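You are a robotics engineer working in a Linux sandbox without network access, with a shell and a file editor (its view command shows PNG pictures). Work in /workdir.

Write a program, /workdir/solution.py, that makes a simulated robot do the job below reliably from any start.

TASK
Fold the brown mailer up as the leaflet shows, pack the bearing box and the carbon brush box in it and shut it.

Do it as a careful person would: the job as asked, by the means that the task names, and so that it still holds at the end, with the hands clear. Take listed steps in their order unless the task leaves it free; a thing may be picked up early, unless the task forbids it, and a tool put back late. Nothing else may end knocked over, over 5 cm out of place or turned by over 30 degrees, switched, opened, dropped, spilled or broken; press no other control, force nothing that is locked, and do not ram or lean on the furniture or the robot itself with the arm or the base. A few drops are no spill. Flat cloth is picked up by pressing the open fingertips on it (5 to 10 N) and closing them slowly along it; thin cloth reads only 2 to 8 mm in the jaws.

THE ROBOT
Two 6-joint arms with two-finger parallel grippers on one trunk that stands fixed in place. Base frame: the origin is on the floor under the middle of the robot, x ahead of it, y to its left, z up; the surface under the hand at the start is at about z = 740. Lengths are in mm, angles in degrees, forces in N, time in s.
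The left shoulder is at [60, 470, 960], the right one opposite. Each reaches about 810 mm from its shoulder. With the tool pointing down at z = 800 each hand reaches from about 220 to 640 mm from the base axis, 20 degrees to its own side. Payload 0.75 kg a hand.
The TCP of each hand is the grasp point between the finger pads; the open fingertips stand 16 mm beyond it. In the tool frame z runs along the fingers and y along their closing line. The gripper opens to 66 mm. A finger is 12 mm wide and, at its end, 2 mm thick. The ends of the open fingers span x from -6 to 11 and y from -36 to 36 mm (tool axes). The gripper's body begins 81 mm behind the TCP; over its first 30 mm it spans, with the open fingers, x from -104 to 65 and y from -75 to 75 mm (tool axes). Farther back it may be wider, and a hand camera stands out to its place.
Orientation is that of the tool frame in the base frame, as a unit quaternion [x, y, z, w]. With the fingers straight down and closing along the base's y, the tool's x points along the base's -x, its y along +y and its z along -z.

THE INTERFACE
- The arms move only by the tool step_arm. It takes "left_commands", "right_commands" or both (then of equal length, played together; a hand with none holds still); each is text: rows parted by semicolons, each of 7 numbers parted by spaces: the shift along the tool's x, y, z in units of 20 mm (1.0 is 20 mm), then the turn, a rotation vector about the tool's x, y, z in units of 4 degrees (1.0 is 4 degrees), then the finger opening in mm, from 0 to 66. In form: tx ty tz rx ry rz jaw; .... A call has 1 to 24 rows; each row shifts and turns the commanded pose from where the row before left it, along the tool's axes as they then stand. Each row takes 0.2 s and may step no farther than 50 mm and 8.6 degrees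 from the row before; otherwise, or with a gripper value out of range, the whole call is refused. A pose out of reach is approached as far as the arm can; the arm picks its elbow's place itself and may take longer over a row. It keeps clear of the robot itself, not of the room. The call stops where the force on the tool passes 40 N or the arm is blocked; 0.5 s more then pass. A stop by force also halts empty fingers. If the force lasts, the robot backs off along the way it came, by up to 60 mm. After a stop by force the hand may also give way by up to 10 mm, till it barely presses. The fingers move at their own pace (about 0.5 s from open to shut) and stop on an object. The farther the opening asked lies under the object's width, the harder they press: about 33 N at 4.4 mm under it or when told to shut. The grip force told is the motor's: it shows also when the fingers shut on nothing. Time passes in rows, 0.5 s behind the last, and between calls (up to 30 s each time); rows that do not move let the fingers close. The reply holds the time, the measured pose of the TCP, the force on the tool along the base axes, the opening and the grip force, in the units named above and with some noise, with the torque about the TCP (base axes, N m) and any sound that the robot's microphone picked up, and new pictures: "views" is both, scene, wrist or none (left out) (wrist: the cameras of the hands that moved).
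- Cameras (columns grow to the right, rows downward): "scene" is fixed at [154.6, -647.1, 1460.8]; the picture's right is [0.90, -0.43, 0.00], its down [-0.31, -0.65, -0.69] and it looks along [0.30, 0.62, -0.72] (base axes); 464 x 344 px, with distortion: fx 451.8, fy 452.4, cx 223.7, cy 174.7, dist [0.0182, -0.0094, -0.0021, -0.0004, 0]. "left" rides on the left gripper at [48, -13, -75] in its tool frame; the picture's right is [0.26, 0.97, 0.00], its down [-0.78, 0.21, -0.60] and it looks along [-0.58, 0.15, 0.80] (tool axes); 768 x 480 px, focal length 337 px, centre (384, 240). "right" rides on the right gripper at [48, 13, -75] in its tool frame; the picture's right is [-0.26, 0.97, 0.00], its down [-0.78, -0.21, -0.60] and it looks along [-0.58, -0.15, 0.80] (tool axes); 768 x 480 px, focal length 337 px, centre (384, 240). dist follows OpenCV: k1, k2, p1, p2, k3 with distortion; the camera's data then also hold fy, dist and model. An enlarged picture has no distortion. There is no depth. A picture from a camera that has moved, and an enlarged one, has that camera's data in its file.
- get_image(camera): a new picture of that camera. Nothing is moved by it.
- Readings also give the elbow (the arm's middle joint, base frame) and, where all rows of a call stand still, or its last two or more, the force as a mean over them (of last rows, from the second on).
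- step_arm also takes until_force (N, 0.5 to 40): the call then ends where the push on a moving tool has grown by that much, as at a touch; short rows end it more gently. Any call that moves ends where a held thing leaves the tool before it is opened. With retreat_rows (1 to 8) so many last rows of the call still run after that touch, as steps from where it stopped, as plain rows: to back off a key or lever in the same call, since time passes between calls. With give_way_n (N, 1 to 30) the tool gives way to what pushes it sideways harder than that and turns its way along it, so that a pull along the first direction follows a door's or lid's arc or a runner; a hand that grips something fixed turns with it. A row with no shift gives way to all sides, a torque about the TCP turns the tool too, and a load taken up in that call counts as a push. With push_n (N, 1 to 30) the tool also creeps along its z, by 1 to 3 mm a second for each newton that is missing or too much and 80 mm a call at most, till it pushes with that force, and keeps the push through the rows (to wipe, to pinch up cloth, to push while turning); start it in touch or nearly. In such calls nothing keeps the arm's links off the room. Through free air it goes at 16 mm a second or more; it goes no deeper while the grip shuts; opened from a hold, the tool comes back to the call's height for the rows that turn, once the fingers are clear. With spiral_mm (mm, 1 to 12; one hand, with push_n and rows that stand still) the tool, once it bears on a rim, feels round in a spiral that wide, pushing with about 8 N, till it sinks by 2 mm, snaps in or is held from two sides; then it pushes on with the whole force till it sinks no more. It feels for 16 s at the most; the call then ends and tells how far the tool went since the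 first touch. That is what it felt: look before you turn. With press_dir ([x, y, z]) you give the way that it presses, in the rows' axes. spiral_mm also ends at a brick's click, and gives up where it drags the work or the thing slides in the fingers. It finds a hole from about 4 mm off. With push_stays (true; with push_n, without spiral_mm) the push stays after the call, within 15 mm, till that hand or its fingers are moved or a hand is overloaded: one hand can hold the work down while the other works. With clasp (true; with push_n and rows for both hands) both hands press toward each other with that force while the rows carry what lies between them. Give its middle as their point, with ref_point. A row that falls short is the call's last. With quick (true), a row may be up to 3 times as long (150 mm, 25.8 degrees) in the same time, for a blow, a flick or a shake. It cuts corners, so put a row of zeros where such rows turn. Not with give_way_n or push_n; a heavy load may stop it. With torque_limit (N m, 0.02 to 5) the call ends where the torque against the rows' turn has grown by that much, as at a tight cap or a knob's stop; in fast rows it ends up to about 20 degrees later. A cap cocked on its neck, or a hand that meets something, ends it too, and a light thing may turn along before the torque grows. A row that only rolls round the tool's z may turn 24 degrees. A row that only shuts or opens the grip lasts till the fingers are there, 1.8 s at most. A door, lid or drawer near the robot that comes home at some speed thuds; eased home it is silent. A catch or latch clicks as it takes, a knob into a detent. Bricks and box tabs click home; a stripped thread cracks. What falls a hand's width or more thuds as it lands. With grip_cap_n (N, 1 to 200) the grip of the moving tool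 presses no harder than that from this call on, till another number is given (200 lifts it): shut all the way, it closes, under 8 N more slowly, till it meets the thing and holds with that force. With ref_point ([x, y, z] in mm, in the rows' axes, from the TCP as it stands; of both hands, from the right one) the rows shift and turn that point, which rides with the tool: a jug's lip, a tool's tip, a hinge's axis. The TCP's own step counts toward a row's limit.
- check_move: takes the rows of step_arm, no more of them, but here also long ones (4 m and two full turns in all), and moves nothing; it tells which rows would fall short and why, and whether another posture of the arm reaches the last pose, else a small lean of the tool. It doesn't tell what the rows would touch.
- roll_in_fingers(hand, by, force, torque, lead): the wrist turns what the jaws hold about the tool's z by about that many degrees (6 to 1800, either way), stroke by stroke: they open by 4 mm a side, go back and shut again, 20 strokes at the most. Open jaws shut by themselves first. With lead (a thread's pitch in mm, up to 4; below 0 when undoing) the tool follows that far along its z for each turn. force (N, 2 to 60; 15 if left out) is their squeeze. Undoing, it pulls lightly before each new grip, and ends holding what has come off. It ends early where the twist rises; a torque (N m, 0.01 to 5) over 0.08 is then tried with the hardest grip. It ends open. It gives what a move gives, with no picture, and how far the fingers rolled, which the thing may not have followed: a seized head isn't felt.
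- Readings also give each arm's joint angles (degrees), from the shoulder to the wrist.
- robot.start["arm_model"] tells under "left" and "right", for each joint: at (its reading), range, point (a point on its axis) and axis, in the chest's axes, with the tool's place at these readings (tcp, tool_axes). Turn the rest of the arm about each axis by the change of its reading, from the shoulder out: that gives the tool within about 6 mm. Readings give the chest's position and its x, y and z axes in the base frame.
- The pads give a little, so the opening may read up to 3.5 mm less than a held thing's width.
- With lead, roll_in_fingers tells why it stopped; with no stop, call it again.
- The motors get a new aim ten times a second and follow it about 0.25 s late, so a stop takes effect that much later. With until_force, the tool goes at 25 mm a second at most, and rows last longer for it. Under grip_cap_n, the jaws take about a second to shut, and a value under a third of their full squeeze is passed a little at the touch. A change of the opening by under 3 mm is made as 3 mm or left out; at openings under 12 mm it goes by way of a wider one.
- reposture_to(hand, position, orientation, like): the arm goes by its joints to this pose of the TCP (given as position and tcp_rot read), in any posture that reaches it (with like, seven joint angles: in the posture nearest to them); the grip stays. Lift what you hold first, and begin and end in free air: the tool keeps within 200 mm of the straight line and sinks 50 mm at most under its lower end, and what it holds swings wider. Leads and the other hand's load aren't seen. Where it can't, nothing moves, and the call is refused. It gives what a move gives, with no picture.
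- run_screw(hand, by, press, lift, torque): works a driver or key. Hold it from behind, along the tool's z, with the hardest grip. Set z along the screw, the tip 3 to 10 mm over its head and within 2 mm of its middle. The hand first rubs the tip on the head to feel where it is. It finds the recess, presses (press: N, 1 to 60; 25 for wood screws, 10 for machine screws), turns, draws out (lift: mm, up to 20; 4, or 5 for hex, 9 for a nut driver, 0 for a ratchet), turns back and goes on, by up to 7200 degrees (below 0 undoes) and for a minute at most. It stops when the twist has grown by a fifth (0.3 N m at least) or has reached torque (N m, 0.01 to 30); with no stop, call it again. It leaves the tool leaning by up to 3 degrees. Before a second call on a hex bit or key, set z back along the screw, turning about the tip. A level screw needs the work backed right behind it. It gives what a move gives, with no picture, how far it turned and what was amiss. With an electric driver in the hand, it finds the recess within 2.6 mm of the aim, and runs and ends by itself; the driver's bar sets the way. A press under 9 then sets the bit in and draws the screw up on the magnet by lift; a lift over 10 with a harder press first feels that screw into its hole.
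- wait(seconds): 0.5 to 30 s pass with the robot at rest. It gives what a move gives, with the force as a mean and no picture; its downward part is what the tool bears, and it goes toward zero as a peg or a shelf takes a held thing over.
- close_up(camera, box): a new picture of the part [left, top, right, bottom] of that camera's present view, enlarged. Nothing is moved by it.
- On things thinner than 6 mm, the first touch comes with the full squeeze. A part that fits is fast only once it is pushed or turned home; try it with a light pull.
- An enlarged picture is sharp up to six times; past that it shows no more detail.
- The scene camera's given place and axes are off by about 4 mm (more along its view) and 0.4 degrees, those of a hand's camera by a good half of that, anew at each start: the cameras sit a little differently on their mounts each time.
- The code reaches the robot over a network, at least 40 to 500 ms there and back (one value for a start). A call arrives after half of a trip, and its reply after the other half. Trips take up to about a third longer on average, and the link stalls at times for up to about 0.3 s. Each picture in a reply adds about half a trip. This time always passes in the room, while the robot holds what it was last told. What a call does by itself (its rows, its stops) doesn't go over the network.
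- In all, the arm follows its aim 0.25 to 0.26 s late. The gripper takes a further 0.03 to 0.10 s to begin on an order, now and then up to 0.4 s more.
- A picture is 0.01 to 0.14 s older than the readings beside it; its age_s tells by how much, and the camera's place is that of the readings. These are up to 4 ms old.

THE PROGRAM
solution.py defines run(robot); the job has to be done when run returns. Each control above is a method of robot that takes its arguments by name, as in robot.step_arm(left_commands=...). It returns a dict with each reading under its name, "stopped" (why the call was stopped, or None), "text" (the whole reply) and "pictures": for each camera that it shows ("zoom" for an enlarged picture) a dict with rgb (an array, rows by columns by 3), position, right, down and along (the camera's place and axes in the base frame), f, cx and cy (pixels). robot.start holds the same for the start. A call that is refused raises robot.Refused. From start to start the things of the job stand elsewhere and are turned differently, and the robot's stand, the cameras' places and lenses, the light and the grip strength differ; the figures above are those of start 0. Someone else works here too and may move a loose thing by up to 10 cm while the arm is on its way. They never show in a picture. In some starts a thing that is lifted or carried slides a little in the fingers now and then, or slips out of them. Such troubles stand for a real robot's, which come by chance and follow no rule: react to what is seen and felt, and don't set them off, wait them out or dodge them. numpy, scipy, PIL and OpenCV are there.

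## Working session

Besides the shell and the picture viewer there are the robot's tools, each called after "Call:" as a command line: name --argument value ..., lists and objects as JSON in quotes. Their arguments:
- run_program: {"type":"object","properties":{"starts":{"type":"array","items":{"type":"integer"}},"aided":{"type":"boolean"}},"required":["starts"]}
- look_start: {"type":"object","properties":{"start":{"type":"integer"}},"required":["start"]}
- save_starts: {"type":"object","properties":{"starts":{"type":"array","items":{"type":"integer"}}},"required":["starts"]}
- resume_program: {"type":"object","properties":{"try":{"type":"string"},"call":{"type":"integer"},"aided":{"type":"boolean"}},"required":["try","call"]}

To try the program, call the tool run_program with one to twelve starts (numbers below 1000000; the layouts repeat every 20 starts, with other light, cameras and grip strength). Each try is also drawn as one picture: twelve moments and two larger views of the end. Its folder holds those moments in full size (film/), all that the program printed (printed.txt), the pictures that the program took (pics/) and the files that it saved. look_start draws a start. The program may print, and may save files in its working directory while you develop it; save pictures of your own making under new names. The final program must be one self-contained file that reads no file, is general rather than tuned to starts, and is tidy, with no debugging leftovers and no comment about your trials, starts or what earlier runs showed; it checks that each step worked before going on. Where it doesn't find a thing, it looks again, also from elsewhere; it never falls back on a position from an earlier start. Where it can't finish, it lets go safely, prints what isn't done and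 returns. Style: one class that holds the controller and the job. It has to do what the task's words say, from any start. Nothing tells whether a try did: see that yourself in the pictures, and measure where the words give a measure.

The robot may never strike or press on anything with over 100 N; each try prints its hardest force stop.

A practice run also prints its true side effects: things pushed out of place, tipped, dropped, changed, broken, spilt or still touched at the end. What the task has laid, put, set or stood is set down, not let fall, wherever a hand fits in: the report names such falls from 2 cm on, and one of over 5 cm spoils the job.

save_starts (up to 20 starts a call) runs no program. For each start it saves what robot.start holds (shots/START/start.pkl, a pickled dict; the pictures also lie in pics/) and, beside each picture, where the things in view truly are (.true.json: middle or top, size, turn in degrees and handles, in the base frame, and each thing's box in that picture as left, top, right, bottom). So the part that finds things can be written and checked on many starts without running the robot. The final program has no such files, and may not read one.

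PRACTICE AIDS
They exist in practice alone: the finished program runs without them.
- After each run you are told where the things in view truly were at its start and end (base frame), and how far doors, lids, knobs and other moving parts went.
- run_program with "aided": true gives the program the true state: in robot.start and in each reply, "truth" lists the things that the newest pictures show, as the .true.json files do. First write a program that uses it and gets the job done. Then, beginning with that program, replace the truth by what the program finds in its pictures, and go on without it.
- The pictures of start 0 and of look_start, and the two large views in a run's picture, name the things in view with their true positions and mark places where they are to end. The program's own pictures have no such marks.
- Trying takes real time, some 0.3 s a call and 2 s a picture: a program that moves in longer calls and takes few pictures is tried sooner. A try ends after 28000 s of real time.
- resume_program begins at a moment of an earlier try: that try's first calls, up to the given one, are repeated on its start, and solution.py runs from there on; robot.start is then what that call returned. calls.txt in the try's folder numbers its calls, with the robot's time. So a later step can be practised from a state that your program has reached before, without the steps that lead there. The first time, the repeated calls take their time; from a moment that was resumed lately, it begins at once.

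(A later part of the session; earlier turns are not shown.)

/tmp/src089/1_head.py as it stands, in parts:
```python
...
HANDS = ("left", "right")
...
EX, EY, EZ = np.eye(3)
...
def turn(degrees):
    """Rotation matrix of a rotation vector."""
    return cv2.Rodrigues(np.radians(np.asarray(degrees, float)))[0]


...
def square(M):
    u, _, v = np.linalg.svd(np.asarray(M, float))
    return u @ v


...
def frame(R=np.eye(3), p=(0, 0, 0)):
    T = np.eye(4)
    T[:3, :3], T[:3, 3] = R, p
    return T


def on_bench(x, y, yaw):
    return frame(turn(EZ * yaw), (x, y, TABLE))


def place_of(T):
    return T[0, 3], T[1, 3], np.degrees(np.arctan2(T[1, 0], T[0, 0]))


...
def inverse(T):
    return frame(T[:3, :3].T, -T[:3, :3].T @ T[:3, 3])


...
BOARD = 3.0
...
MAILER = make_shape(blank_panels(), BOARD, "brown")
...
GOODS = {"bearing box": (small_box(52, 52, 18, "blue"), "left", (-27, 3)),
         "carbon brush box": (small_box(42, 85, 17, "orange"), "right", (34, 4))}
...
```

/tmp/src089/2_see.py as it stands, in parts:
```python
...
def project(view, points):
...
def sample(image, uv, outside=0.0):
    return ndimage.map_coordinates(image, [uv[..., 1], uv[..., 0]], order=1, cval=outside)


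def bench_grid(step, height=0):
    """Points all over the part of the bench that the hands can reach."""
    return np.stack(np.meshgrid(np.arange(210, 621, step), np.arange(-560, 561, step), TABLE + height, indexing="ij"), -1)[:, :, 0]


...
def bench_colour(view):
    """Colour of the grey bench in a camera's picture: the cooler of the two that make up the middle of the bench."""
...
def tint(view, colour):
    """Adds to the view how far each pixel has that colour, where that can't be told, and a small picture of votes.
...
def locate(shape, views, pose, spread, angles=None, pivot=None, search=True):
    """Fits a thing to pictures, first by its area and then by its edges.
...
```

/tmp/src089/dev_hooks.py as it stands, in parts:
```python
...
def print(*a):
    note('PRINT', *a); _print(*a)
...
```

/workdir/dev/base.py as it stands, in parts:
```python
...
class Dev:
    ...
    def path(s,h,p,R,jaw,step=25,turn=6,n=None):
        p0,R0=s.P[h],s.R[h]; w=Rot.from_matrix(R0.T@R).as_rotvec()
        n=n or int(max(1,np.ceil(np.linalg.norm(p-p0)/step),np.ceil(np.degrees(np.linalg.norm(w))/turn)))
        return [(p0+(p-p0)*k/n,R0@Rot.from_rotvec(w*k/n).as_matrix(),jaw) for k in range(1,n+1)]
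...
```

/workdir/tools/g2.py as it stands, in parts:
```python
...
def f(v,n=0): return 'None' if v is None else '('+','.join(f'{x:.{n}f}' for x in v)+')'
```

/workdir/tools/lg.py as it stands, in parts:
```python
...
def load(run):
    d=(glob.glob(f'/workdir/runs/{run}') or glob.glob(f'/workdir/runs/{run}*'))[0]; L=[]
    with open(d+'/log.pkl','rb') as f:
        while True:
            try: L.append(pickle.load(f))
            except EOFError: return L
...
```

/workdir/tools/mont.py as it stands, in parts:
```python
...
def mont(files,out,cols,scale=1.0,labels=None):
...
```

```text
truly, parts that move: brown mailer left front ear turns from 90 (shut) to 0 (open) degrees: -0 at the start, -67.4 to 157.3 on the way, 89.5 at the end; brown mailer left outer wall turns from 90 (shut) to 0 (open) degrees: -0 at the start, -6.3 to 90.5 on the way, 89.5 at the end; brown mailer left wall top turns from 90 (shut) to 0 (open) degrees: 0 at the start, 0 to 97.8 on the way, 85.7 at the end; brown mailer left inner wall turns from 90 (shut) to 0 (open) degrees: 0 at the start, 0 to 119 on the way, 93.6 at the end; brown mailer front wall turns from 90 (shut) to 0 (open) degrees: 0 at the start, 0 to 157.7 on the way, 89.3 at the end; brown mailer left back ear turns from 90 (shut) to 0 (open) degrees: 0 at the start, -43.7 to 147.1 on the way, 89.5 at the end; brown mailer back wall turns from 90 (shut) to 0 (open) degrees: -0 at the start, -0 to 152.6 on the way, 91 at the end; brown mailer right inner wall turns from 90 (shut) to 0 (open) degrees: 0 at the start, 0 to 116.3 on the way, 86.2 at the end
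The mailer is folded, packed and shut.

start 111: the program ran to its end; ended at 1429 s after 841 calls; force stops 1, the hardest at 40 N; side effects: none; picture: runs/090_start111/film.png
truly, at the start (base frame, mm): brown mailer middle [352.0, -30.0, 741.0], turned -73.0 degrees; bearing box middle [464.0, 250.0, 749.0], turned 117.0 degrees; brown mailer inside top [355.0, -29.0, 743.0], turned -73.0 degrees; carbon brush box middle [446.0, -288.0, 748.0], turned 40.0 degrees; brown mailer right front ear middle [307.0, -164.0, 741.0], turned to -0.0 degrees (shut 90.0, open 0.0); brown mailer right outer wall middle [388.0, -146.0, 741.0], turned to -0.0 degrees (shut 90.0, open 0.0); brown mailer right wall top middle [397.0, -175.0, 741.0], turned to 0.0 degrees (shut 90.0, open 0.0); brown mailer front wall middle [272.0, -55.0, 741.0], turned to 0.0 degrees (shut 90.0, open 0.0); brown mailer right inner wall middle [406.0, -204.0, 741.0], turned to 0.0 degrees (shut 90.0, open 0.0); brown mailer right back ear middle [465.0, -115.0, 741.0], turned to 0.0 degrees (shut 90.0, open 0.0); brown mailer back wall middle [432.0, -5.0, 741.0], turned to -0.0 degrees (shut 90.0, open 0.0); brown mailer left wall top middle [306.0, 115.0, 741.0], turned to 0.0 degrees (shut 90.0, open 0.0); brown mailer left inner wall middle [297.0, 144.0, 741.0], turned to 0.0 degrees (shut 90.0, open 0.0); brown mailer left front ear middle [238.0, 55.0, 741.0], turned to -0.0 degrees (shut 90.0, open 0.0); brown mailer left outer wall middle [316.0, 85.0, 741.0], turned to -0.0 degrees (shut 90.0, open 0.0); brown mailer right lid wing middle [542.0, -77.0, 741.0], turned to 0.0 degrees (shut 90.0, open 0.0)
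truly, at the end (base frame, mm): brown mailer middle [390.0, -14.0, 741.0], turned -85.0 degrees; bearing box middle [395.0, 14.0, 752.0], turned -169.0 degrees; brown mailer inside top [394.0, -14.0, 743.0], turned -85.0 degrees; carbon brush box middle [401.0, -33.0, 751.0], turned -169.0 degrees; brown mailer left lid wing middle [436.0, 92.0, 853.0], turned to 0.1 degrees (shut 90.0, open 0.0); brown mailer right lid wing middle [450.0, -111.0, 852.0], turned to 8.7 degrees (shut 90.0, open 0.0); brown mailer right wall top middle [397.0, -104.0, 796.0], turned to 93.2 degrees (shut 90.0, open 0.0); brown mailer left wall top middle [382.0, 76.0, 797.0], turned to 87.0 degrees (shut 90.0, open 0.0); brown mailer tuck flap middle [419.0, -12.0, 912.0], turned to 73.0 degrees (shut 90.0, open 0.0); brown mailer right front ear middle [366.0, -107.0, 768.0], turned to 89.5 degrees (shut 90.0, open 0.0); brown mailer right outer wall middle [397.0, -107.0, 769.0], turned to 89.5 degrees (shut 90.0, open 0.0); brown mailer left outer wall middle [382.0, 79.0, 769.0], turned to 89.5 degrees (shut 90.0, open 0.0); brown mailer right inner wall middle [397.0, -100.0, 769.0], turned to 86.0 degrees (shut 90.0, open 0.0); brown mailer left inner wall middle [383.0, 72.0, 770.0], turned to 92.2 degrees (shut 90.0, open 0.0); brown mailer left back ear middle [414.0, 78.0, 768.0], turned to 89.5 degrees (shut 90.0, open 0.0); brown mailer right back ear middle [429.0, -101.0, 768.0], turned to 89.5 degrees (shut 90.0, open 0.0)
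truly, parts that move: brown mailer right front ear turns from 90 (shut) to 0 (open) degrees: -0 at the start, -47.2 to 157.1 on the way, 89.5 at the end; brown mailer right outer wall turns from 90 (shut) to 0 (open) degrees: -0 at the start, -4.1 to 90.6 on the way, 89.5 at the end; brown mailer right wall top turns from 90 (shut) to 0 (open) degrees: 0 at the start, 0 to 98.1 on the way, 93.2 at the end; brown mailer front wall turns from 90 (shut) to 0 (open) degrees: 0 at the start, 0 to 151.6 on the way, 89.9 at the end; brown mailer right inner wall turns from 90 (shut) to 0 (open) degrees: 0 at the start, 0 to 110.1 on the way, 86 at the end; brown mailer right back ear turns from 90 (shut) to 0 (open) degrees: 0 at the start, -37.8 to 153.7 on the way, 89.5 at the end; brown mailer back wall turns from 90 (shut) to 0 (open) degrees: -0 at the start, -0 to 151 on the way, 89.3 at the end; brown mailer left wall top turns from 90 (shut) to 0 (open) degrees: 0 at the start, 0 to 98 on the way, 87 at the end
Trouble: the carbon brush box isn't in the fingers
Trouble: the carbon brush box is no longer where it was
Trouble: the carbon brush box is no longer where it was
Trouble: the carbon brush box is no longer where it was
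Stopped, as packing the carbon brush box didn't work. Not done: packing the two boxes, shutting the lid.
```

```bash
cd /workdir; ls runs/090_start105 runs/090_start105/film; ls runs/090_start105/pics | wc -l; ls runs/090_start105/pics | tail -60 | grep png | tr '\n' ' '; head -5 runs/090_start105/calls.txt; tail -5 runs/090_start105/calls.txt
```

```text
runs/090_start105:
calls.txt
film
film.png
pics
printed.txt
solution.py

runs/090_start105/film:
00_0s.png
01_46s.png
02_94s.png
03_158s.png
04_246s.png
05_380s.png
06_521s.png
07_680s.png
08_838s.png
09_1038s.png
10_1277s.png
11_1517s.png
314
698_left.png 700_right.png 706_left.png 744_left.png 746_right.png 752_right.png 791_left.png 793_right.png 798_left.png 842_left.png 844_right.png 850_right.png 861_left.png 863_right.png 869_right.png 910_left.png 912_right.png 917_left.png 926_left.png 928_right.png 931_left.png 943_right.png 953_left.png 955_right.png 958_right.png 969_left.png 978_left.png 980_right.png 995_left.png 997_right.png 1 2.7 s reposture_to
2 5.4 s reposture_to
3 6.5 s wait
4 6.6 s get_image
5 7.8 s wait
1037 1514.1 s reposture_to
1038 1515.2 s wait
1039 1515.3 s get_image
1040 1516.5 s wait
1041 1516.5 s get_image
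```

View /workdir/runs/090_start111/film.png

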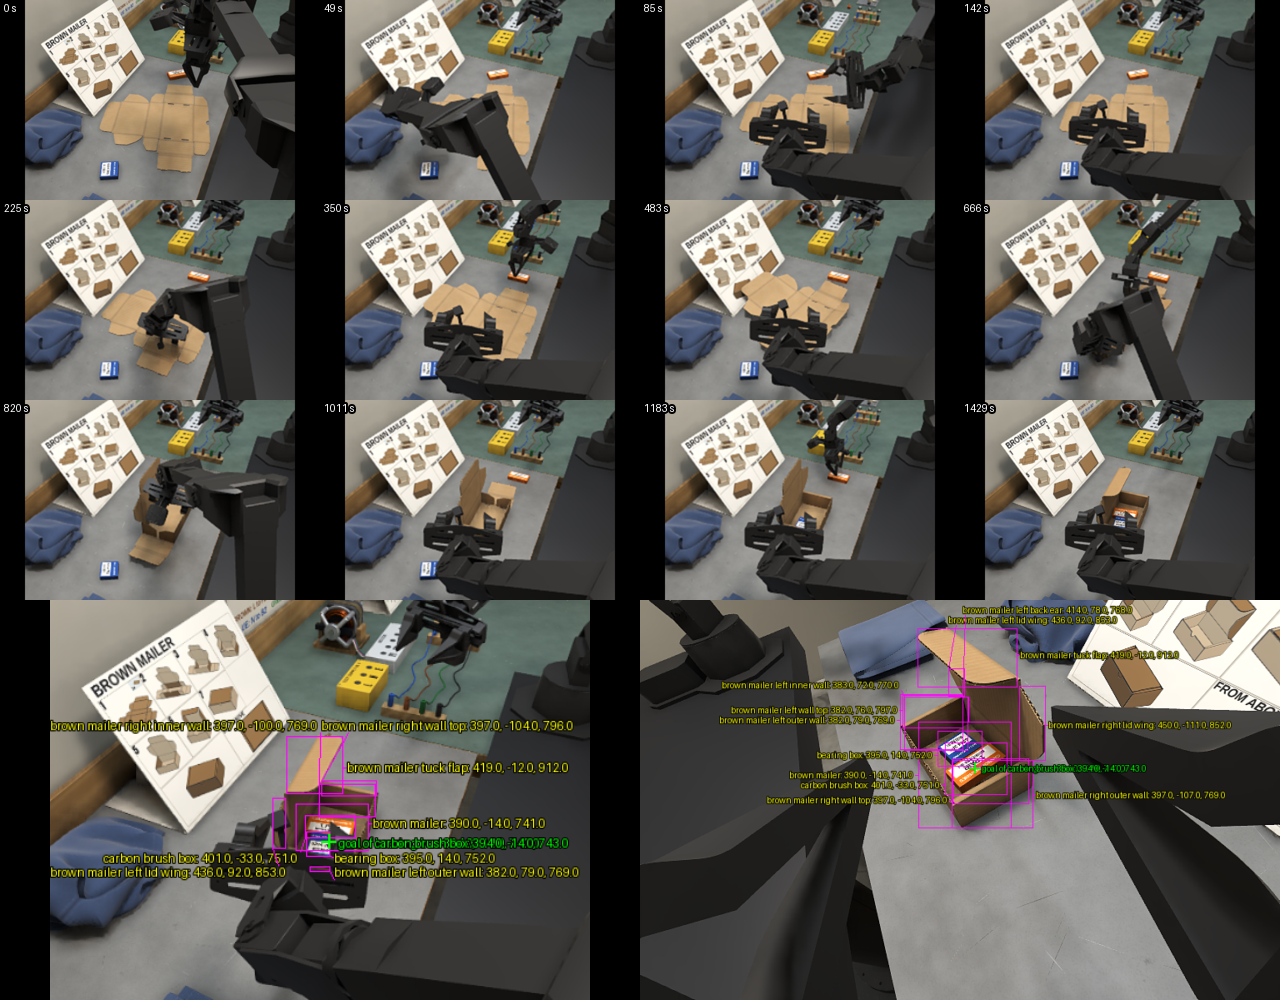

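```bash
cd /workdir; cat tools/mont.py | head -20; for s in 111 105; do echo; ls runs/090_start$s/pics | grep png | sort -n | tail -42 | tr '\n' ' '; done; grep -n "GOODS" -A4 src/1_head.py | head -20
```

```text
import sys
from PIL import Image, ImageDraw
def mont(files,out,cols,scale=1.0,labels=None):
    ims=[Image.open(f).convert('RGB') if isinstance(f,str) else Image.fromarray(f) for f in files]
    ims=[i.resize((int(i.width*scale),int(i.height*scale)),Image.LANCZOS) for i in ims]
    w=max(i.width for i in ims);h=max(i.height for i in ims)
    rows=(len(ims)+cols-1)//cols
    M=Image.new('RGB',(w*cols,h*rows))
    d=ImageDraw.Draw(M)
    for k,i in enumerate(ims):
        M.paste(i,(k%cols*w,k//cols*h))
        t=labels[k] if labels else (files[k][-28:] if isinstance(files[k],str) else str(k))
        d.rectangle([k%cols*w,k//cols*h,k%cols*w+6*len(t)+4,k//cols*h+12],fill=(0,0,0))
        d.text((k%cols*w+2,k//cols*h),t,fill=(255,255,0))
    M.save(out)
if __name__=='__main__':
    mont(sys.argv[4:],sys.argv[1],int(sys.argv[2]),float(sys.argv[3]))

629_right.png 635_right.png 647_left.png 649_right.png 655_right.png 695_left.png 697_right.png 702_left.png 713_left.png 715_right.png 718_left.png 728_right.png 739_left.png 741_right.png 744_right.png 757_left.png 767_left.png 769_right.png 782_left.png 793_left.png 795_right.png 810_left.png 812_right.png 817_left.png 832_left.png 834_right.png 837_right.png 840_right.png 844_right.png 851_left.png 853_right.png 858_left.png 871_left.png 873_right.png 877_right.png 881_right.png 888_left.png 890_right.png 893_right.png 897_right.png 903_left.png 905_right.png 
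910_left.png 912_right.png 917_left.png 926_left.png 928_right.png 931_left.png 943_right.png 953_left.png 955_right.png 958_right.png 969_left.png 978_left.png 980_right.png 995_left.png 997_right.png 1000_right.png 1003_right.png 1006_right.png 1009_right.png 1012_right.png 1019_left.png 1021_right.png 1024_right.png 1027_right.png 1031_right.png 1034_right.png 1037_right.png 1040_right.png 1044_right.png 1057_left.png 1059_right.png 1062_right.png 1066_right.png 1079_left.png 1081_right.png 1084_right.png 1088_right.png 1091_right.png 1094_right.png 1098_right.png 1105_left.png 1107_right.png 253:GOODS = {"bearing box": (small_box(52, 52, 18, "blue"), "left", (-27, 3)),
254-         "carbon brush box": (small_box(42, 85, 17, "orange"), "right", (34, 4))}
255-# The way of the fingertips as they raise the lid from beneath, in the terms of MailerPacker.behind_lid.
256-UNDER_LID = [(5, 115, 119, 10, 50, 0, 0, 0), (20, 115, 116, 18, 62, 0, 0, 0), (35, 112, 100, 23, 75, 0, 0, 0),
257-             (55, 110, 74, 24, 82, -35, 0, 0), (75, 88, 57, 30, 82, -25, 1, 1)]
```

```bash
cd /workdir; awk '$1>=690' runs/090_start111/calls.txt | awk '{printf "%s:%s:%s ", $1,$2,substr($4,1,4)}'; echo; cat runs/090_start111/pics/$(ls runs/090_start111/pics | grep json | sort -n | tail -1) | head -c 900
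```

```text
690:1188.2:step 691:1190.2:step 692:1193.1:repo 693:1194.5:repo 694:1195.8:step 695:1197.0:wait 696:1197.4:get_ 697:1198.6:step 698:1199.6:step 699:1200.6:step 700:1203.4:step 701:1204.8:step 702:1208.0:step 703:1211.2:repo 704:1212.8:step 705:1214.1:wait 706:1214.4:get_ 707:1215.8:wait 708:1216.1:get_ 709:1219.8:repo 710:1221.0:repo 711:1222.6:step 712:1223.7:step 713:1224.7:step 714:1225.7:step 715:1227.3:step 716:1229.9:step 717:1231.9:step 718:1233.1:repo 719:1234.3:step 720:1235.6:wait 721:1235.9:get_ 722:1237.1:step 723:1238.2:step 724:1239.2:step 725:1242.0:step 726:1243.4:step 727:1246.6:step 728:1249.8:repo 729:1251.4:step 730:1252.7:wait 731:1253.0:get_ 732:1254.5:wait 733:1254.8:get_ 734:1258.8:repo 735:1260.2:repo 736:1262.2:step 737:1263.2:step 738:1264.2:step 739:1265.2:step 740:1266.8:step 741:1271.0:step 742:1273.0:step 743:1274.7:step 744:1276.5:step 745:1279.8:repo 746:1281.6:step 747:1282.9:wait 748:1283.2:get_ 749:1284.7:wait 750:1285.0:get_ 751:1288.3:repo 752:1289.8:step 753:1291.4:step 754:1292.7:wait 755:1293.0:get_ 756:1295.2:step 757:1296.2:step 758:1297.2:step 759:1298.2:step 760:1302.6:step 761:1304.6:step 762:1305.6:step 763:1306.6:step 764:1308.4:step 765:1311.2:step 766:1314.0:repo 767:1315.5:step 768:1316.8:wait 769:1317.1:get_ 770:1318.5:wait 771:1318.8:get_ 772:1322.1:repo 773:1323.4:wait 774:1323.8:get_ 775:1325.4:repo 776:1326.7:wait 777:1327.0:get_ 778:1330.5:repo 779:1331.8:repo 780:1333.1:wait 781:1333.4:get_ 782:1335.3:step 783:1337.0:step 784:1338.8:step 785:1342.4:repo 786:1343.7:repo 787:1345.0:wait 788:1345.3:get_ 789:1346.8:wait 790:1347.1:get_ 791:1350.5:repo 792:1351.9:step 793:1353.5:step 794:1354.8:wait 795:1355.1:get_ 796:1357.3:step 797:1358.3:step 798:1362.5:step 799:1364.6:step 800:1365.6:step 801:1366.6:step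 802:1367.6:step 803:1369.4:step 804:1372.2:step 805:1375.0:repo 806:1376.4:step 807:1377.7:wait 808:1378.0:get_ 809:1379.5:wait 810:1379.8:get_ 811:1382.8:repo 812:1384.1:wait 813:1384.5:get_ 814:1388.0:repo 815:1389.4:repo 816:1390.7:wait 817:1391.0:get_ 818:1392.9:step 819:1394.5:step 820:1396.4:step 821:1400.0:repo 822:1401.3:repo 823:1402.6:wait 824:1402.9:get_ 825:1404.4:wait 826:1404.7:get_ 827:1407.7:repo 828:1409.0:wait 829:1409.3:get_ 830:1412.5:repo 831:1413.8:repo 832:1415.1:wait 833:1415.4:get_ 834:1417.8:step 835:1419.4:step 836:1421.4:step 837:1424.9:repo 838:1426.2:wait 839:1426.5:get_ 840:1428.0:wait 841:1428.4:get_ 
{"position": [327.7, -312.6, 1075.7], "right": [0.9128, -0.3538, -0.2043], "down": [-0.4049, -0.7173, -0.567], "along": [0.0541, 0.6003, -0.798], "f": 337.0, "cx": 384.0, "cy": 240.0, "age_s": 0.089}
```

```bash
cd /workdir; cat > /tmp/crop.py <<'EOF'
import sys; sys.path.insert(0,'/workdir/tools')
from mont import mont
from PIL import Image
import numpy as np, glob
run=sys.argv[1]; out=sys.argv[2]; cols=int(sys.argv[3]); sc=float(sys.argv[4]); box=eval(sys.argv[5])
fs=[glob.glob(f'/workdir/runs/{run}/pics/{int(n):03d}_*.png')[0] for n in sys.argv[6:]]
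mont([np.array(Image.open(f).convert('RGB').crop(box)) for f in fs],out,cols,sc,[f.split('/')[-1] for f in fs])
EOF
python3 /tmp/crop.py 090_start111 view/a.png 4 1.1 "(240,90,560,370)" 739 741 744 757 767 769 782 793 795 810 812 817
```

```text
(no output)
```

View /workdir/view/a.png

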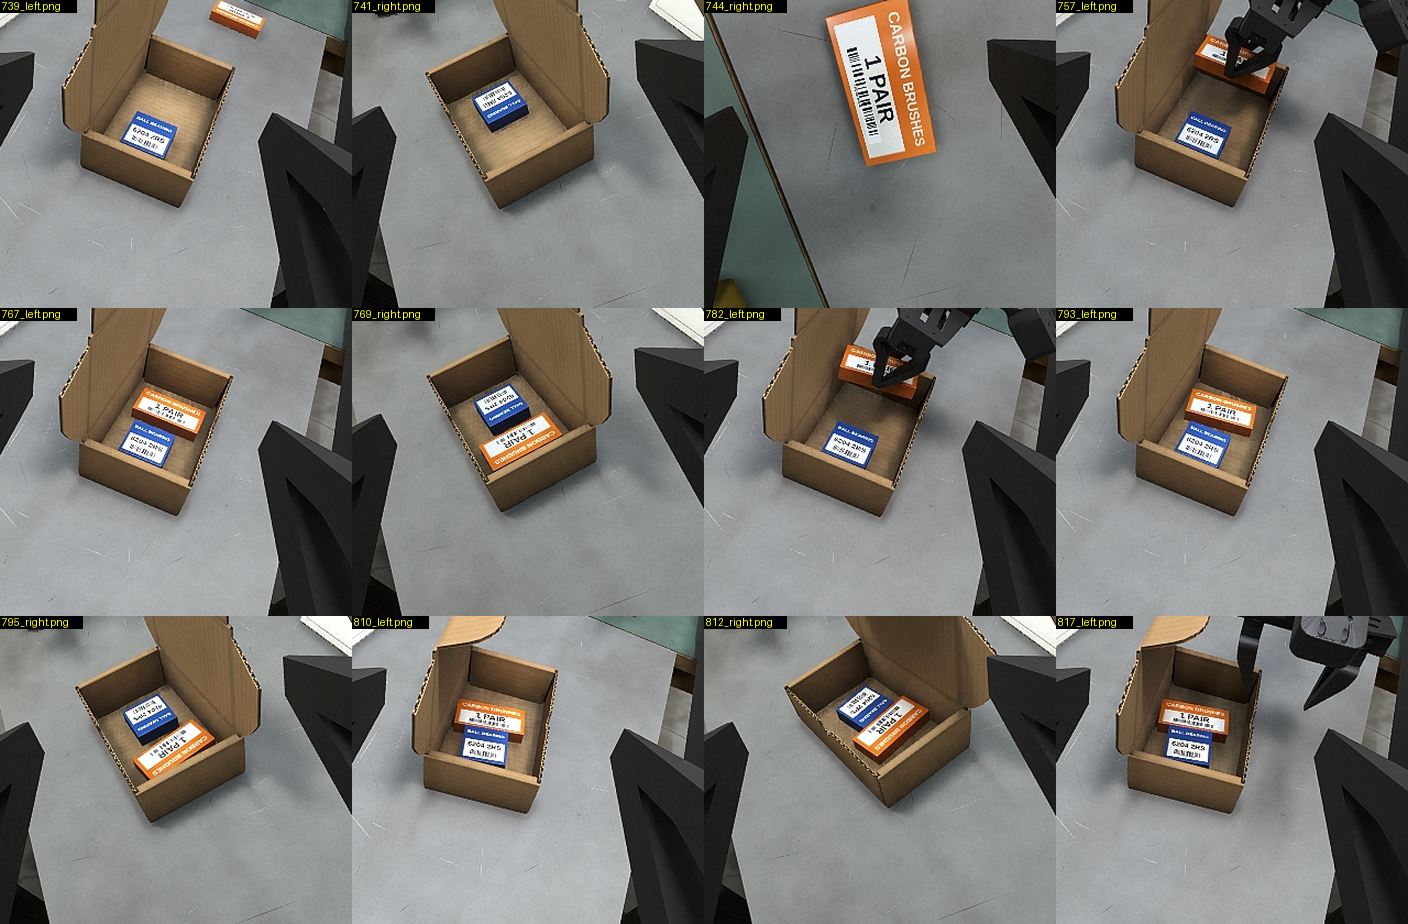

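```bash
cd /workdir; python3 /tmp/crop.py 090_start105 view/a.png 4 1.1 "(240,90,560,370)" 953 955 958 969 978 980 995 997 1019 1021 1057 1059; cat tools/g2.py | head -40; sed -n 205,277p src/1_head.py
```

```text
"""geometry checks on the src program"""
import sys,glob,pickle
exec(''.join(open(f).read() for f in sorted(glob.glob('/workdir/src/[0-9]_*.py'))))
np.set_printoptions(suppress=True,precision=1,linewidth=200)
def hexa(lo,hi,step):
    lo,hi=np.array(lo,float),np.array(hi,float); P=[]
    n=max(1,int(abs(hi[4]-lo[4])/step))
    for k in range(n+1):
        x0,x1,y0,y1,z=lo+(hi-lo)*k/n
        xs=np.linspace(x0,x1,int((x1-x0)/step)+2); ys=np.linspace(y0,y1,int((y1-y0)/step)+2)
        P+=[(x,y,z) for i,x in enumerate(xs) for j,y in enumerate(ys) if k in(0,n) or i in(0,len(xs)-1) or j in(0,len(ys)-1)]
    return np.array(P)
SEC=[(-.5,10,0,1.7,16),(-4,12,.9,5.8,6),(-10,17,2.2,12,-10),(-18,23,4,21,-30),(-27,29,5,26,-50),(-27,29,5,30,-72)]
FT=hexa(SEC[0],SEC[2],3); FF=np.concatenate([hexa(a,b,5) for a,b in zip(SEC[2:],SEC[3:])])
def bx(x0,x1,y0,y1,z0,z1,step=7): return hexa((x0,x1,y0,y1,z0),(x0,x1,y0,y1,z1),step)
GB=dict(rail=bx(-30,30,-75,75,-72,-103),cam=bx(38,65,-28,28,-68,-98),d405=np.r_[bx(-118,-60,-21,21,-93,-140,10),bx(-60,-30,-15,15,-90,-125,10)],wrist=bx(-35,35,-38,38,-103,-215,12))
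def parts(jaw):
    d=dict(GB); o=vec(0,jaw/2,0); d['tip']=np.r_[FT+o,(FT+o)*[1,-1,1]]; d['fing']=np.r_[FF+o,(FF+o)*[1,-1,1]]; return d
DF={}
for n,(_,_,_,c) in MAILER['panels'].items():
    I=np.ones((1400,1400),np.uint8); cv2.fillPoly(I,[np.round(c[:,:2]*2+700).astype(np.int32)],0); DF[n]=cv2.distanceTransform(I,cv2.DIST_L2,5)/2
def sh(n): return ''.join(w[0] for w in n.split()) if ' ' in n else n
def dist(W,n,G):
    q=apply(inverse(G),W); u=np.clip(np.round(q[:,:2]*2+700).astype(int),0,1399); return np.hypot(DF[n][u[:,1],u[:,0]],q[:,2]-1.5).min()-1.5
def clear(T,jaw,angles,names=None):
    F=fold(angles); out={}
    for k,P in parts(jaw).items():
        W=apply(T,P); out[k,'table']=W[:,2].min()
        for n,G in F.items():
            if names is None or n in names: out[k,sh(n)]=dist(W,n,G)
    return out
def text(c,lim=8): return ' '.join(f'{a}-{b}:{v:.0f}' for (a,b),v in sorted(c.items(),key=lambda e:e[1]) if v<lim and not(a in('tip','fing') and b in('table','floor') and v>1))
def offline(x,y,yaw):
    s=MailerPacker(type('R',(),dict(start=pickle.load(open('/workdir/shots/17/start.pkl','rb'))))); s.box=on_bench(x,y,yaw); return s
def joints_along(s,hand,path,margin=0):
    q=s.posture(hand,path,margin); out=[]
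    for w in path:
        q=None if q is None else s.solve(hand,w[0],q,-30); out.append(q)
    return out
def f(v,n=0): return 'None' if v is None else '('+','.join(f'{x:.{n}f}' for x in v)+')'
    "back ear": ("back", (90, 0), (1, 0), [(90, 59.6), (138, 59.6), (142, 63.5), (142, 93.5), (116.5, 107.5), (90, 109)]),
    "outer": ("floor", (93.2, 0), (1, 0), [(93.2, -57.7), (148.3, -57.7), (148.3, 57.7), (93.2, 57.7)]),
    "top": ("outer", (148.3, 0), (1, 0), [(148.3, -54), (155.1, -53.6), (155.1, 53.6), (148.3, 54)]),
    "inner": ("top", (155.1, 0), (1, 0), [(155.1, -53.6), (207.4, -50.7), (207.4, -41), (210.2, -40), (210.2, -20), (207.4, -19),
                                          (207.4, 19), (210.2, 20), (210.2, 40), (207.4, 41), (207.4, 50.7), (155.1, 53.6)]),
}


def blank_panels():
    """All panels by name, each after the one it hangs on: (parent, point of the crease, its axis, outline)."""
    panels = {}
    for name, (parent, point, way, outline) in HALF_BLANK.items():
        right = np.array([(x, y, 0.63 * BOARD) for x, y in outline])
        left = (right * (-1, 1, 1))[::-1]
        if not way[0]:
            panels[name] = parent, vec(*point, BOARD / 2), np.cross((*way, 0), EZ), np.r_[right, left]
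            continue
        for hand, corners in zip(HANDS, (left, right)):
            panels[f"{hand} {name}"] = (parent if parent in panels else f"{hand} {parent}",
                                        vec(SIDE[hand] * point[0], 0, BOARD / 2), -SIDE[hand] * EY, corners)
    return panels


def make_shape(panels, thickness, colour):
    """A thing of hinged slabs, with its corners, points along its edges and points all over it, each led by its slab's number."""
    names, corners, edges, spots = list(panels), [], [], []
    carries = np.eye(len(names))
    for k, (parent, _, _, outline) in enumerate(panels.values()):
        if parent:
            carries[k] += carries[names.index(parent)]
        middle = outline.mean(0)
        for a, b in zip(outline, np.roll(outline, -1, 0)):
            length = np.linalg.norm(b - a)
            n = max(1, int(length / 4))
            corners.append((k, *a))
            edges += [(k, *(a + (b - a) * (i + 0.5) / n), *unit(b - a)) for i in range(n)]
            spots += [(k, *(middle + (p - middle) * f)) for p in np.linspace(a, b, int(length / 22) + 2)[1:] for f in (0.5, 1)]
    return dict(panels=panels, thickness=thickness, colour=colour, carries=carries,
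                corners=np.array(corners), edges=np.array(edges), spots=np.array(spots))


def small_box(width, length, height, colour):
    outline = np.array([(x * width, y * length, height) for x, y in ((1, -1), (1, 1), (-1, 1), (-1, -1))]) / 2
    return make_shape({"body": (None, np.zeros(3), np.zeros(3), outline)}, height, colour) | dict(size=vec(width, length, height))


MAILER = make_shape(blank_panels(), BOARD, "brown")
# For each small box its shape, the hand on whose side it lies and its place on the mailer's floor.
GOODS = {"bearing box": (small_box(52, 52, 18, "blue"), "left", (-27, 3)),
         "carbon brush box": (small_box(42, 85, 17, "orange"), "right", (34, 4))}
# The way of the fingertips as they raise the lid from beneath, in the terms of MailerPacker.behind_lid.
UNDER_LID = [(5, 115, 119, 10, 50, 0, 0, 0), (20, 115, 116, 18, 62, 0, 0, 0), (35, 112, 100, 23, 75, 0, 0, 0),
             (55, 110, 74, 24, 82, -35, 0, 0), (75, 88, 57, 30, 82, -25, 1, 1)]


def fold(angles, shape=MAILER):
    """For each panel, the frame that takes it from the flat blank to where these angles of the creases put it."""
    frames = {}
    for name, (parent, point, axis, _) in shape["panels"].items():
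        frames[name] = frames[parent] @ about(axis, point, angles.get(name, 0.0)) if parent else np.eye(4)
    return frames


def placed(frames, rows):
    """The points in rows, each moved by the frame whose number leads its row."""
    T = np.array(list(frames))[rows[:, 0].astype(int)]
    return np.einsum("nij,nj->ni", T[:, :3, :3], rows[:, 1:4]) + T[:, :3, 3]


def surface(angles):
    return placed(fold(angles).values(), MAILER["spots"])
```

View /workdir/view/a.png

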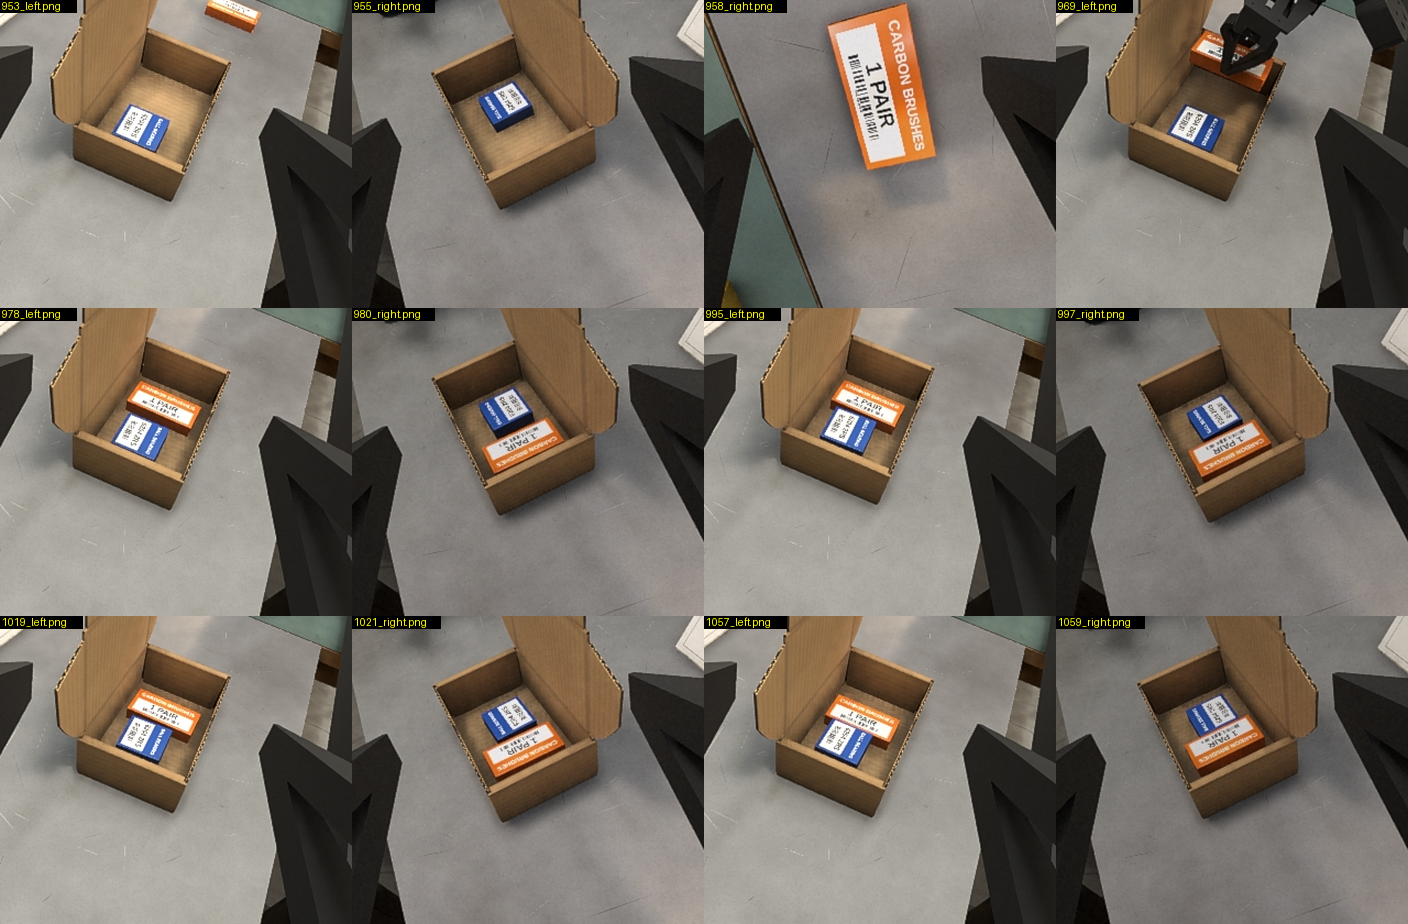

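```bash
cd /workdir; cat > /tmp/pk.py <<'EOF'
exec(open('/workdir/tools/g2.py').read())
import json
from PIL import Image
def view_of(run,n,grey=None):
    p=glob.glob(f'/workdir/runs/{run}/pics/{int(n):03d}_*.png')[0]; c=json.load(open(p[:-4]+'.json'))
    v=dict(c,rgb=np.asarray(Image.open(p).convert('RGB'),np.float32),eye=frame(square(np.array([c['right'],c['down'],c['along']]).T),c['position']))
    v['hand']=p.split('_')[-1][:-4]
    if grey is None:
        first=sorted(glob.glob(f'/workdir/runs/{run}/pics/*_{v["hand"]}.png'),key=lambda s:int(s.split('/')[-1].split('_')[0]))
        first=[x for x in first if int(x.split('/')[-1].split('_')[0])>0][0]
        v0=view_of(run,first.split('/')[-1].split('_')[0],1); grey=bench_colour(v0)
    v['grey']=grey; return v
ANG={n:0. for n in MAILER['panels']}; ANG.update(front=89,back=89)
for h in HANDS: ANG.update({h+' front ear':89,h+' back ear':89,h+' outer':89.5,h+' top':90,h+' inner':90})
def fitted(run,n,guess=(385,0,-88)):
    v=view_of(run,n); pose=on_bench(*guess)
    pose=locate(MAILER,[v],pose,[30,30,0,0,0,8],ANG)[0]
    pose,_,share,_=locate(MAILER,[v],pose,[6,6,6,3,3,3],ANG,pivot=v['eye'])
    box=on_bench(*guess); v['eye']=box@inverse(pose)@v['eye']; return v,box,share
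def spot2(shape, view, height, guess=None):
    width, length, top = shape["size"]
    grid = bench_grid(2, height + top)
    hue = sample(tint(view, shape["colour"])["hue"], project(view, grid))
    allowed = guess is None or np.linalg.norm((grid - guess[:3, 3])[..., :2], axis=2) < 24
    patch = np.stack(np.mgrid[-70:71:2, -70:71:2], -1)
    found = []
    for yaw in range(0, 90 if width == length else 180, 10):
        out = (np.abs(patch @ turn(EZ * yaw)[:2, :2]) - (width / 2, length / 2)).max(2)
        zones = (np.abs(out + 1.5) < 1.6, 1), (np.abs(out - 13) < 4, -1), (out < -12, -0.4)
        match = allowed * cv2.filter2D(hue, -1, sum(sign * zone / zone.sum() for zone, sign in zones))
        found.append((match.max(), *grid.reshape(-1, 3)[match.argmax(), :2], yaw))
    match, *place = max(found)
    pose, _, share, _ = locate(shape, [view], frame(p=EZ * height) @ on_bench(*place), [4, 4, 0, 0, 0, 6], search=False)
    return pose,match,share,on_bench(*place)
if __name__=='__main__':
  for run,ns in (('090_start111',(767,769,793,795,810,812)),('090_start105',(978,980,995,997,1019,1021))):
    for n in ns:
        v,box,sh_=fitted(run,n)
        for name,(shape,own,xy) in GOODS.items():
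            pose,match,share,p0=spot2(shape,v,BOARD,box@frame(p=(*xy,BOARD)))
            print(run,n,v['hand'],f'{sh_:.2f}',name[:6],f(place_of(inverse(box)@pose),1),f(place_of(inverse(box)@p0),1),f'{match:.2f} {share:.2f}')
EOF
python3 /tmp/pk.py; grep -n "def near" -A8 src/1_head.py
```

```text
090_start111 767 left 0.91 bearin (-28.1,5.5,87.7) (-29.9,4.0,88.0) 0.65 0.85
090_start111 767 left 0.91 carbon (35.6,-2.2,179.0) (24.0,-1.8,178.0) 0.57 0.98
090_start111 769 right 0.93 bearin (-31.4,6.1,91.9) (-27.9,4.0,88.0) 0.59 0.98
090_start111 769 right 0.93 carbon (32.5,-1.3,-180.0) (33.9,-2.2,178.0) 0.58 0.87
090_start111 793 left 0.91 bearin (-28.3,5.9,86.8) (-31.9,4.1,88.0) 0.59 0.83
090_start111 793 left 0.91 carbon (36.4,3.4,-172.5) (24.1,2.2,-172.0) 0.60 0.84
090_start111 795 right 0.93 bearin (-32.5,6.6,92.5) (-27.9,4.0,88.0) 0.58 0.98
090_start111 795 right 0.93 carbon (35.2,5.0,-172.2) (34.2,3.8,-172.0) 0.56 0.66
090_start111 810 left 0.31 bearin (-22.2,13.4,106.3) (-25.5,13.9,108.0) 0.47 0.65
090_start111 810 left 0.31 carbon (20.3,22.8,-161.1) (18.8,22.4,-162.0) 0.56 0.69
090_start111 812 right 0.85 bearin (-29.7,8.7,96.8) (-27.8,6.0,98.0) 0.56 0.67
090_start111 812 right 0.85 carbon (18.8,10.6,-173.5) (18.4,10.4,-172.0) 0.58 0.81
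090_start105 978 left 0.93 bearin (-27.9,7.4,89.0) (-29.8,6.0,88.0) 0.59 0.90
090_start105 978 left 0.93 carbon (35.8,0.0,178.3) (24.0,0.2,178.0) 0.54 0.98
090_start105 980 right 1.00 bearin (-31.7,7.9,92.4) (-25.8,5.9,88.0) 0.61 1.00
090_start105 980 right 1.00 carbon (32.7,1.4,179.4) (32.0,-0.1,178.0) 0.57 0.79
090_start105 995 left 0.93 bearin (-24.2,7.6,90.8) (-25.8,5.9,88.0) 0.57 0.94
090_start105 995 left 0.93 carbon (31.0,0.7,178.4) (26.0,0.1,178.0) 0.51 0.77
090_start105 997 right 1.00 bearin (-25.6,8.0,92.3) (-21.8,5.8,88.0) 0.53 0.69
090_start105 997 right 1.00 carbon (25.6,0.1,-178.7) (28.0,0.0,178.0) 0.56 0.87
090_start105 1019 left 0.94 bearin (-24.2,7.6,91.0) (-25.8,5.9,88.0) 0.55 0.92
090_start105 1019 left 0.94 carbon (31.1,1.5,177.9) (26.0,0.1,178.0) 0.47 0.73
090_start105 1021 right 1.00 bearin (-25.3,7.9,92.2) (-21.8,5.8,88.0) 0.53 0.69
090_start105 1021 right 1.00 carbon (24.0,0.4,-178.4) (28.0,0.0,178.0) 0.55 0.66
122:def near(A, B, mm, degrees):
123-    gap = offset_of(inverse(A) @ B)
124-    return np.linalg.norm(gap[:3] / mm) < 1 and np.linalg.norm(gap[3:]) < degrees
125-
126-
127-def heading(azimuth, tilt):
128-    """Direction that leans by tilt from straight down toward azimuth."""
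129-    (c, s), (down, out) = cos_sin(azimuth), cos_sin(tilt)
130-    return vec(out * c, out * s, -down)
```

```bash
cd /workdir; grep -h "packed? carbon" -A1 runs/08[4-8]_*/dev.txt | grep -v "^--" | paste - - | grep -v "False truly (.\{8,\}) *carbon brush box.*age [0-9][0-9]" | awk '{$1=$1};1' | cut -c1-140 | grep "(3[0-9]\.\|(2[0-9]\." ; echo; grep -h "packed? bearing" -A1 runs/08[4-8]_*/dev.txt | grep -v "^--" | paste - - | awk '{$1=$1};1' | grep "truly (-[23][0-9]\." | cut -c1-140
```

```text
packed? carbon brush box True truly (32.5,2.5,-89.3) carbon brush box (385,-38,83) off (-1.6,-3.4,-9.5) age 0
packed? carbon brush box True truly (35.1,-0.1,-90.4) carbon brush box (377,-50,92) off (1.6,-0.7,2.0) age 0
packed? carbon brush box True truly (35.6,4.0,89.4) carbon brush box (386,-35,94) off (2.7,-1.1,0.4) age 0
packed? carbon brush box True truly (35.0,2.8,90.4) carbon brush box (383,-29,91) off (0.6,1.6,-3.5) age 0
packed? carbon brush box False truly (34.6,5.2,-89.9) carbon brush box (383,-44,-88) off (1.2,-0.6,-0.1) age 0
packed? carbon brush box True truly (36.0,3.6,-89.9) carbon brush box (384,-41,96) off (-1.0,-2.9,4.1) age 0
packed? carbon brush box True truly (34.5,3.5,89.7) carbon brush box (387,-37,89) off (0.5,2.3,-2.4) age 0
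packed? carbon brush box True truly (35.8,1.7,88.9) carbon brush box (382,-47,91) off (-3.1,0.0,1.1) age 0
packed? carbon brush box True truly (34.9,1.7,90.0) carbon brush box (388,-37,93) off (1.9,-1.1,0.2) age 0
packed? carbon brush box True truly (36.0,4.2,-89.0) carbon brush box (381,-40,91) off (3.9,-5.7,-1.1) age 0
packed? carbon brush box True truly (32.5,3.7,-89.9) carbon brush box (381,-39,86) off (0.5,-2.4,-6.8) age 0
packed? carbon brush box True truly (36.2,7.4,89.8) carbon brush box (387,-37,91) off (1.4,-2.6,0.5) age 0
packed? carbon brush box True truly (34.5,4.7,89.8) carbon brush box (384,-50,90) off (1.0,-1.7,-0.0) age 0
packed? carbon brush box True truly (37.1,3.8,89.9) carbon brush box (388,-34,93) off (1.1,-1.0,-0.5) age 0
packed? carbon brush box True truly (36.3,2.0,-90.4) carbon brush box (384,-42,89) off (-0.6,-6.4,-2.0) age 0
packed? carbon brush box True truly (35.0,0.7,89.0) carbon brush box (389,-41,91) off (1.4,0.1,-0.3) age 0
packed? carbon brush box True truly (34.3,3.6,90.1) carbon brush box (388,-33,89) off (0.2,2.3,-3.0) age 0
packed? carbon brush box True truly (34.3,3.4,91.1) carbon brush box (389,-42,89) off (-1.0,1.1,-3.7) age 0
packed? carbon brush box True truly (36.7,5.7,90.3) carbon brush box (396,-36,93) off (1.4,-2.3,-0.5) age 0
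packed? carbon brush box True truly (34.5,4.2,90.3) carbon brush box (389,-49,93) off (2.3,-1.3,-0.4) age 0
packed? carbon brush box True truly (34.2,3.1,90.3) carbon brush box (378,-45,88) off (-2.3,0.7,-3.9) age 0
packed? carbon brush box True truly (36.0,2.4,-90.9) carbon brush box (385,-46,82) off (0.1,-5.4,-7.9) age 0
packed? carbon brush box True truly (35.0,-0.2,-90.4) carbon brush box (390,-50,93) off (-3.0,2.1,0.5) age 0
packed? carbon brush box True truly (34.9,5.5,-89.7) carbon brush box (386,-33,85) off (0.4,-1.2,-7.6) age 0
packed? carbon brush box True truly (34.0,5.7,89.7) carbon brush box (390,-27,93) off (-0.5,-0.7,-1.8) age 0
packed? carbon brush box True truly (37.2,4.0,-90.6) carbon brush box (380,-43,84) off (3.3,-4.8,-7.1) age 0
packed? carbon brush box True truly (34.2,3.2,-89.3) carbon brush box (382,-37,83) off (0.4,-3.9,-9.5) age 0
packed? carbon brush box True truly (35.6,4.3,89.5) carbon brush box (388,-35,92) off (-0.5,-0.3,-0.2) age 0
packed? carbon brush box True truly (36.4,3.4,88.9) carbon brush box (384,-45,92) off (0.8,-0.5,0.4) age 0
packed? carbon brush box True truly (33.5,2.0,90.3) carbon brush box (385,-46,91) off (2.0,-1.3,-0.7) age 0
packed? carbon brush box True truly (34.4,3.3,-89.8) carbon brush box (391,-46,92) off (-2.4,2.5,-0.3) age 0
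packed? carbon brush box True truly (33.1,1.8,-89.4) carbon brush box (383,-41,84) off (0.6,-3.7,-8.8) age 0
packed? carbon brush box True truly (33.2,1.8,89.4) carbon brush box (387,-48,92) off (0.7,-1.4,0.5) age 0
packed? carbon brush box True truly (34.0,8.9,90.2) carbon brush box (393,-38,91) off (0.0,-1.5,-0.4) age 0

packed? bearing box True truly (-27.4,0.9,90.6) bearing box (382,21,6) off (2.4,2.8,3.2) age 0
packed? bearing box True truly (-27.2,3.2,-90.5) bearing box (383,14,3) off (-1.3,-2.7,3.3) age 0
packed? bearing box True truly (-27.5,3.6,-90.5) bearing box (380,32,5) off (-2.0,-2.9,1.9) age 0
packed? bearing box True truly (-28.3,0.8,0.4) bearing box (378,34,5) off (-1.8,1.3,1.1) age 0
packed? bearing box True truly (-26.9,4.2,-89.9) bearing box (383,20,4) off (-1.1,-2.0,2.0) age 0
packed? bearing box True truly (-28.1,3.3,-179.3) bearing box (385,26,3) off (2.4,-0.9,0.5) age 0
packed? bearing box True truly (-28.9,6.1,88.9) bearing box (388,22,4) off (0.0,3.3,3.7) age 0
packed? bearing box True truly (-28.5,1.9,0.0) bearing box (384,28,4) off (-0.9,1.2,1.4) age 0
packed? bearing box True truly (-26.6,3.8,-180.0) bearing box (385,18,3) off (1.6,-0.7,2.0) age 0
packed? bearing box True truly (-27.0,3.8,90.0) bearing box (379,21,4) off (0.8,2.6,1.9) age 0
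packed? bearing box True truly (-27.8,3.2,-89.3) bearing box (382,29,2) off (-0.6,-1.2,0.5) age 0
packed? bearing box True truly (-29.6,5.2,-90.2) bearing box (382,17,3) off (0.1,-1.3,3.1) age 0
packed? bearing box True truly (-26.6,3.4,-0.0) bearing box (384,35,6) off (-3.4,1.4,2.5) age 0
packed? bearing box True truly (-26.8,2.6,-0.3) bearing box (383,17,3) off (-2.4,1.5,1.7) age 0
packed? bearing box True truly (-27.7,-1.3,90.1) bearing box (384,24,5) off (1.4,2.1,2.4) age 0
packed? bearing box True truly (-25.3,5.3,-179.9) bearing box (387,27,3) off (3.0,-1.2,1.1) age 0
packed? bearing box True truly (-27.8,2.2,-0.7) bearing box (379,17,5) off (-2.0,1.3,4.0) age 0
packed? bearing box True truly (-28.3,3.2,-89.6) bearing box (390,33,4) off (-0.5,-1.0,0.5) age 0
packed? bearing box True truly (-29.5,1.3,90.1) bearing box (382,16,5) off (1.8,1.8,1.2) age 0
packed? bearing box True truly (-27.6,1.9,-179.8) bearing box (378,19,4) off (2.2,-0.7,2.1) age 0
packed? bearing box True truly (-27.2,1.7,0.2) bearing box (384,14,3) off (-2.3,1.0,1.6) age 0
packed? bearing box True truly (-29.3,1.7,-179.5) bearing box (387,19,5) off (2.6,-2.3,1.7) age 0
packed? bearing box True truly (-27.4,1.4,-89.7) bearing box (383,29,4) off (-2.1,-1.4,1.5) age 0
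packed? bearing box True truly (-26.0,4.4,-89.3) bearing box (383,35,6) off (0.1,-2.1,0.6) age 0
packed? bearing box True truly (-26.6,1.2,89.5) bearing box (381,20,3) off (1.5,3.6,1.7) age 0
packed? bearing box True truly (-27.1,5.4,-90.3) bearing box (383,22,4) off (-0.7,-1.9,2.4) age 0
packed? bearing box True truly (-26.7,5.0,89.6) bearing box (387,30,4) off (0.6,3.2,1.9) age 0
packed? bearing box True truly (-28.8,3.9,91.0) bearing box (380,24,6) off (-0.3,3.1,2.7) age 0
packed? bearing box True truly (-28.8,0.9,0.2) bearing box (381,19,4) off (-1.9,1.0,1.9) age 0
packed? bearing box True truly (-30.4,1.3,-178.7) bearing box (385,23,4) off (1.6,-0.4,0.2) age 0
packed? bearing box True truly (-27.0,2.6,-179.5) bearing box (382,18,4) off (2.6,0.1,1.8) age 0
packed? bearing box True truly (-30.7,4.0,-89.7) bearing box (385,20,4) off (0.6,-2.3,1.2) age 0
packed? bearing box True truly (-27.8,5.0,-88.8) bearing box (387,28,4) off (0.6,-2.2,1.5) age 0
```

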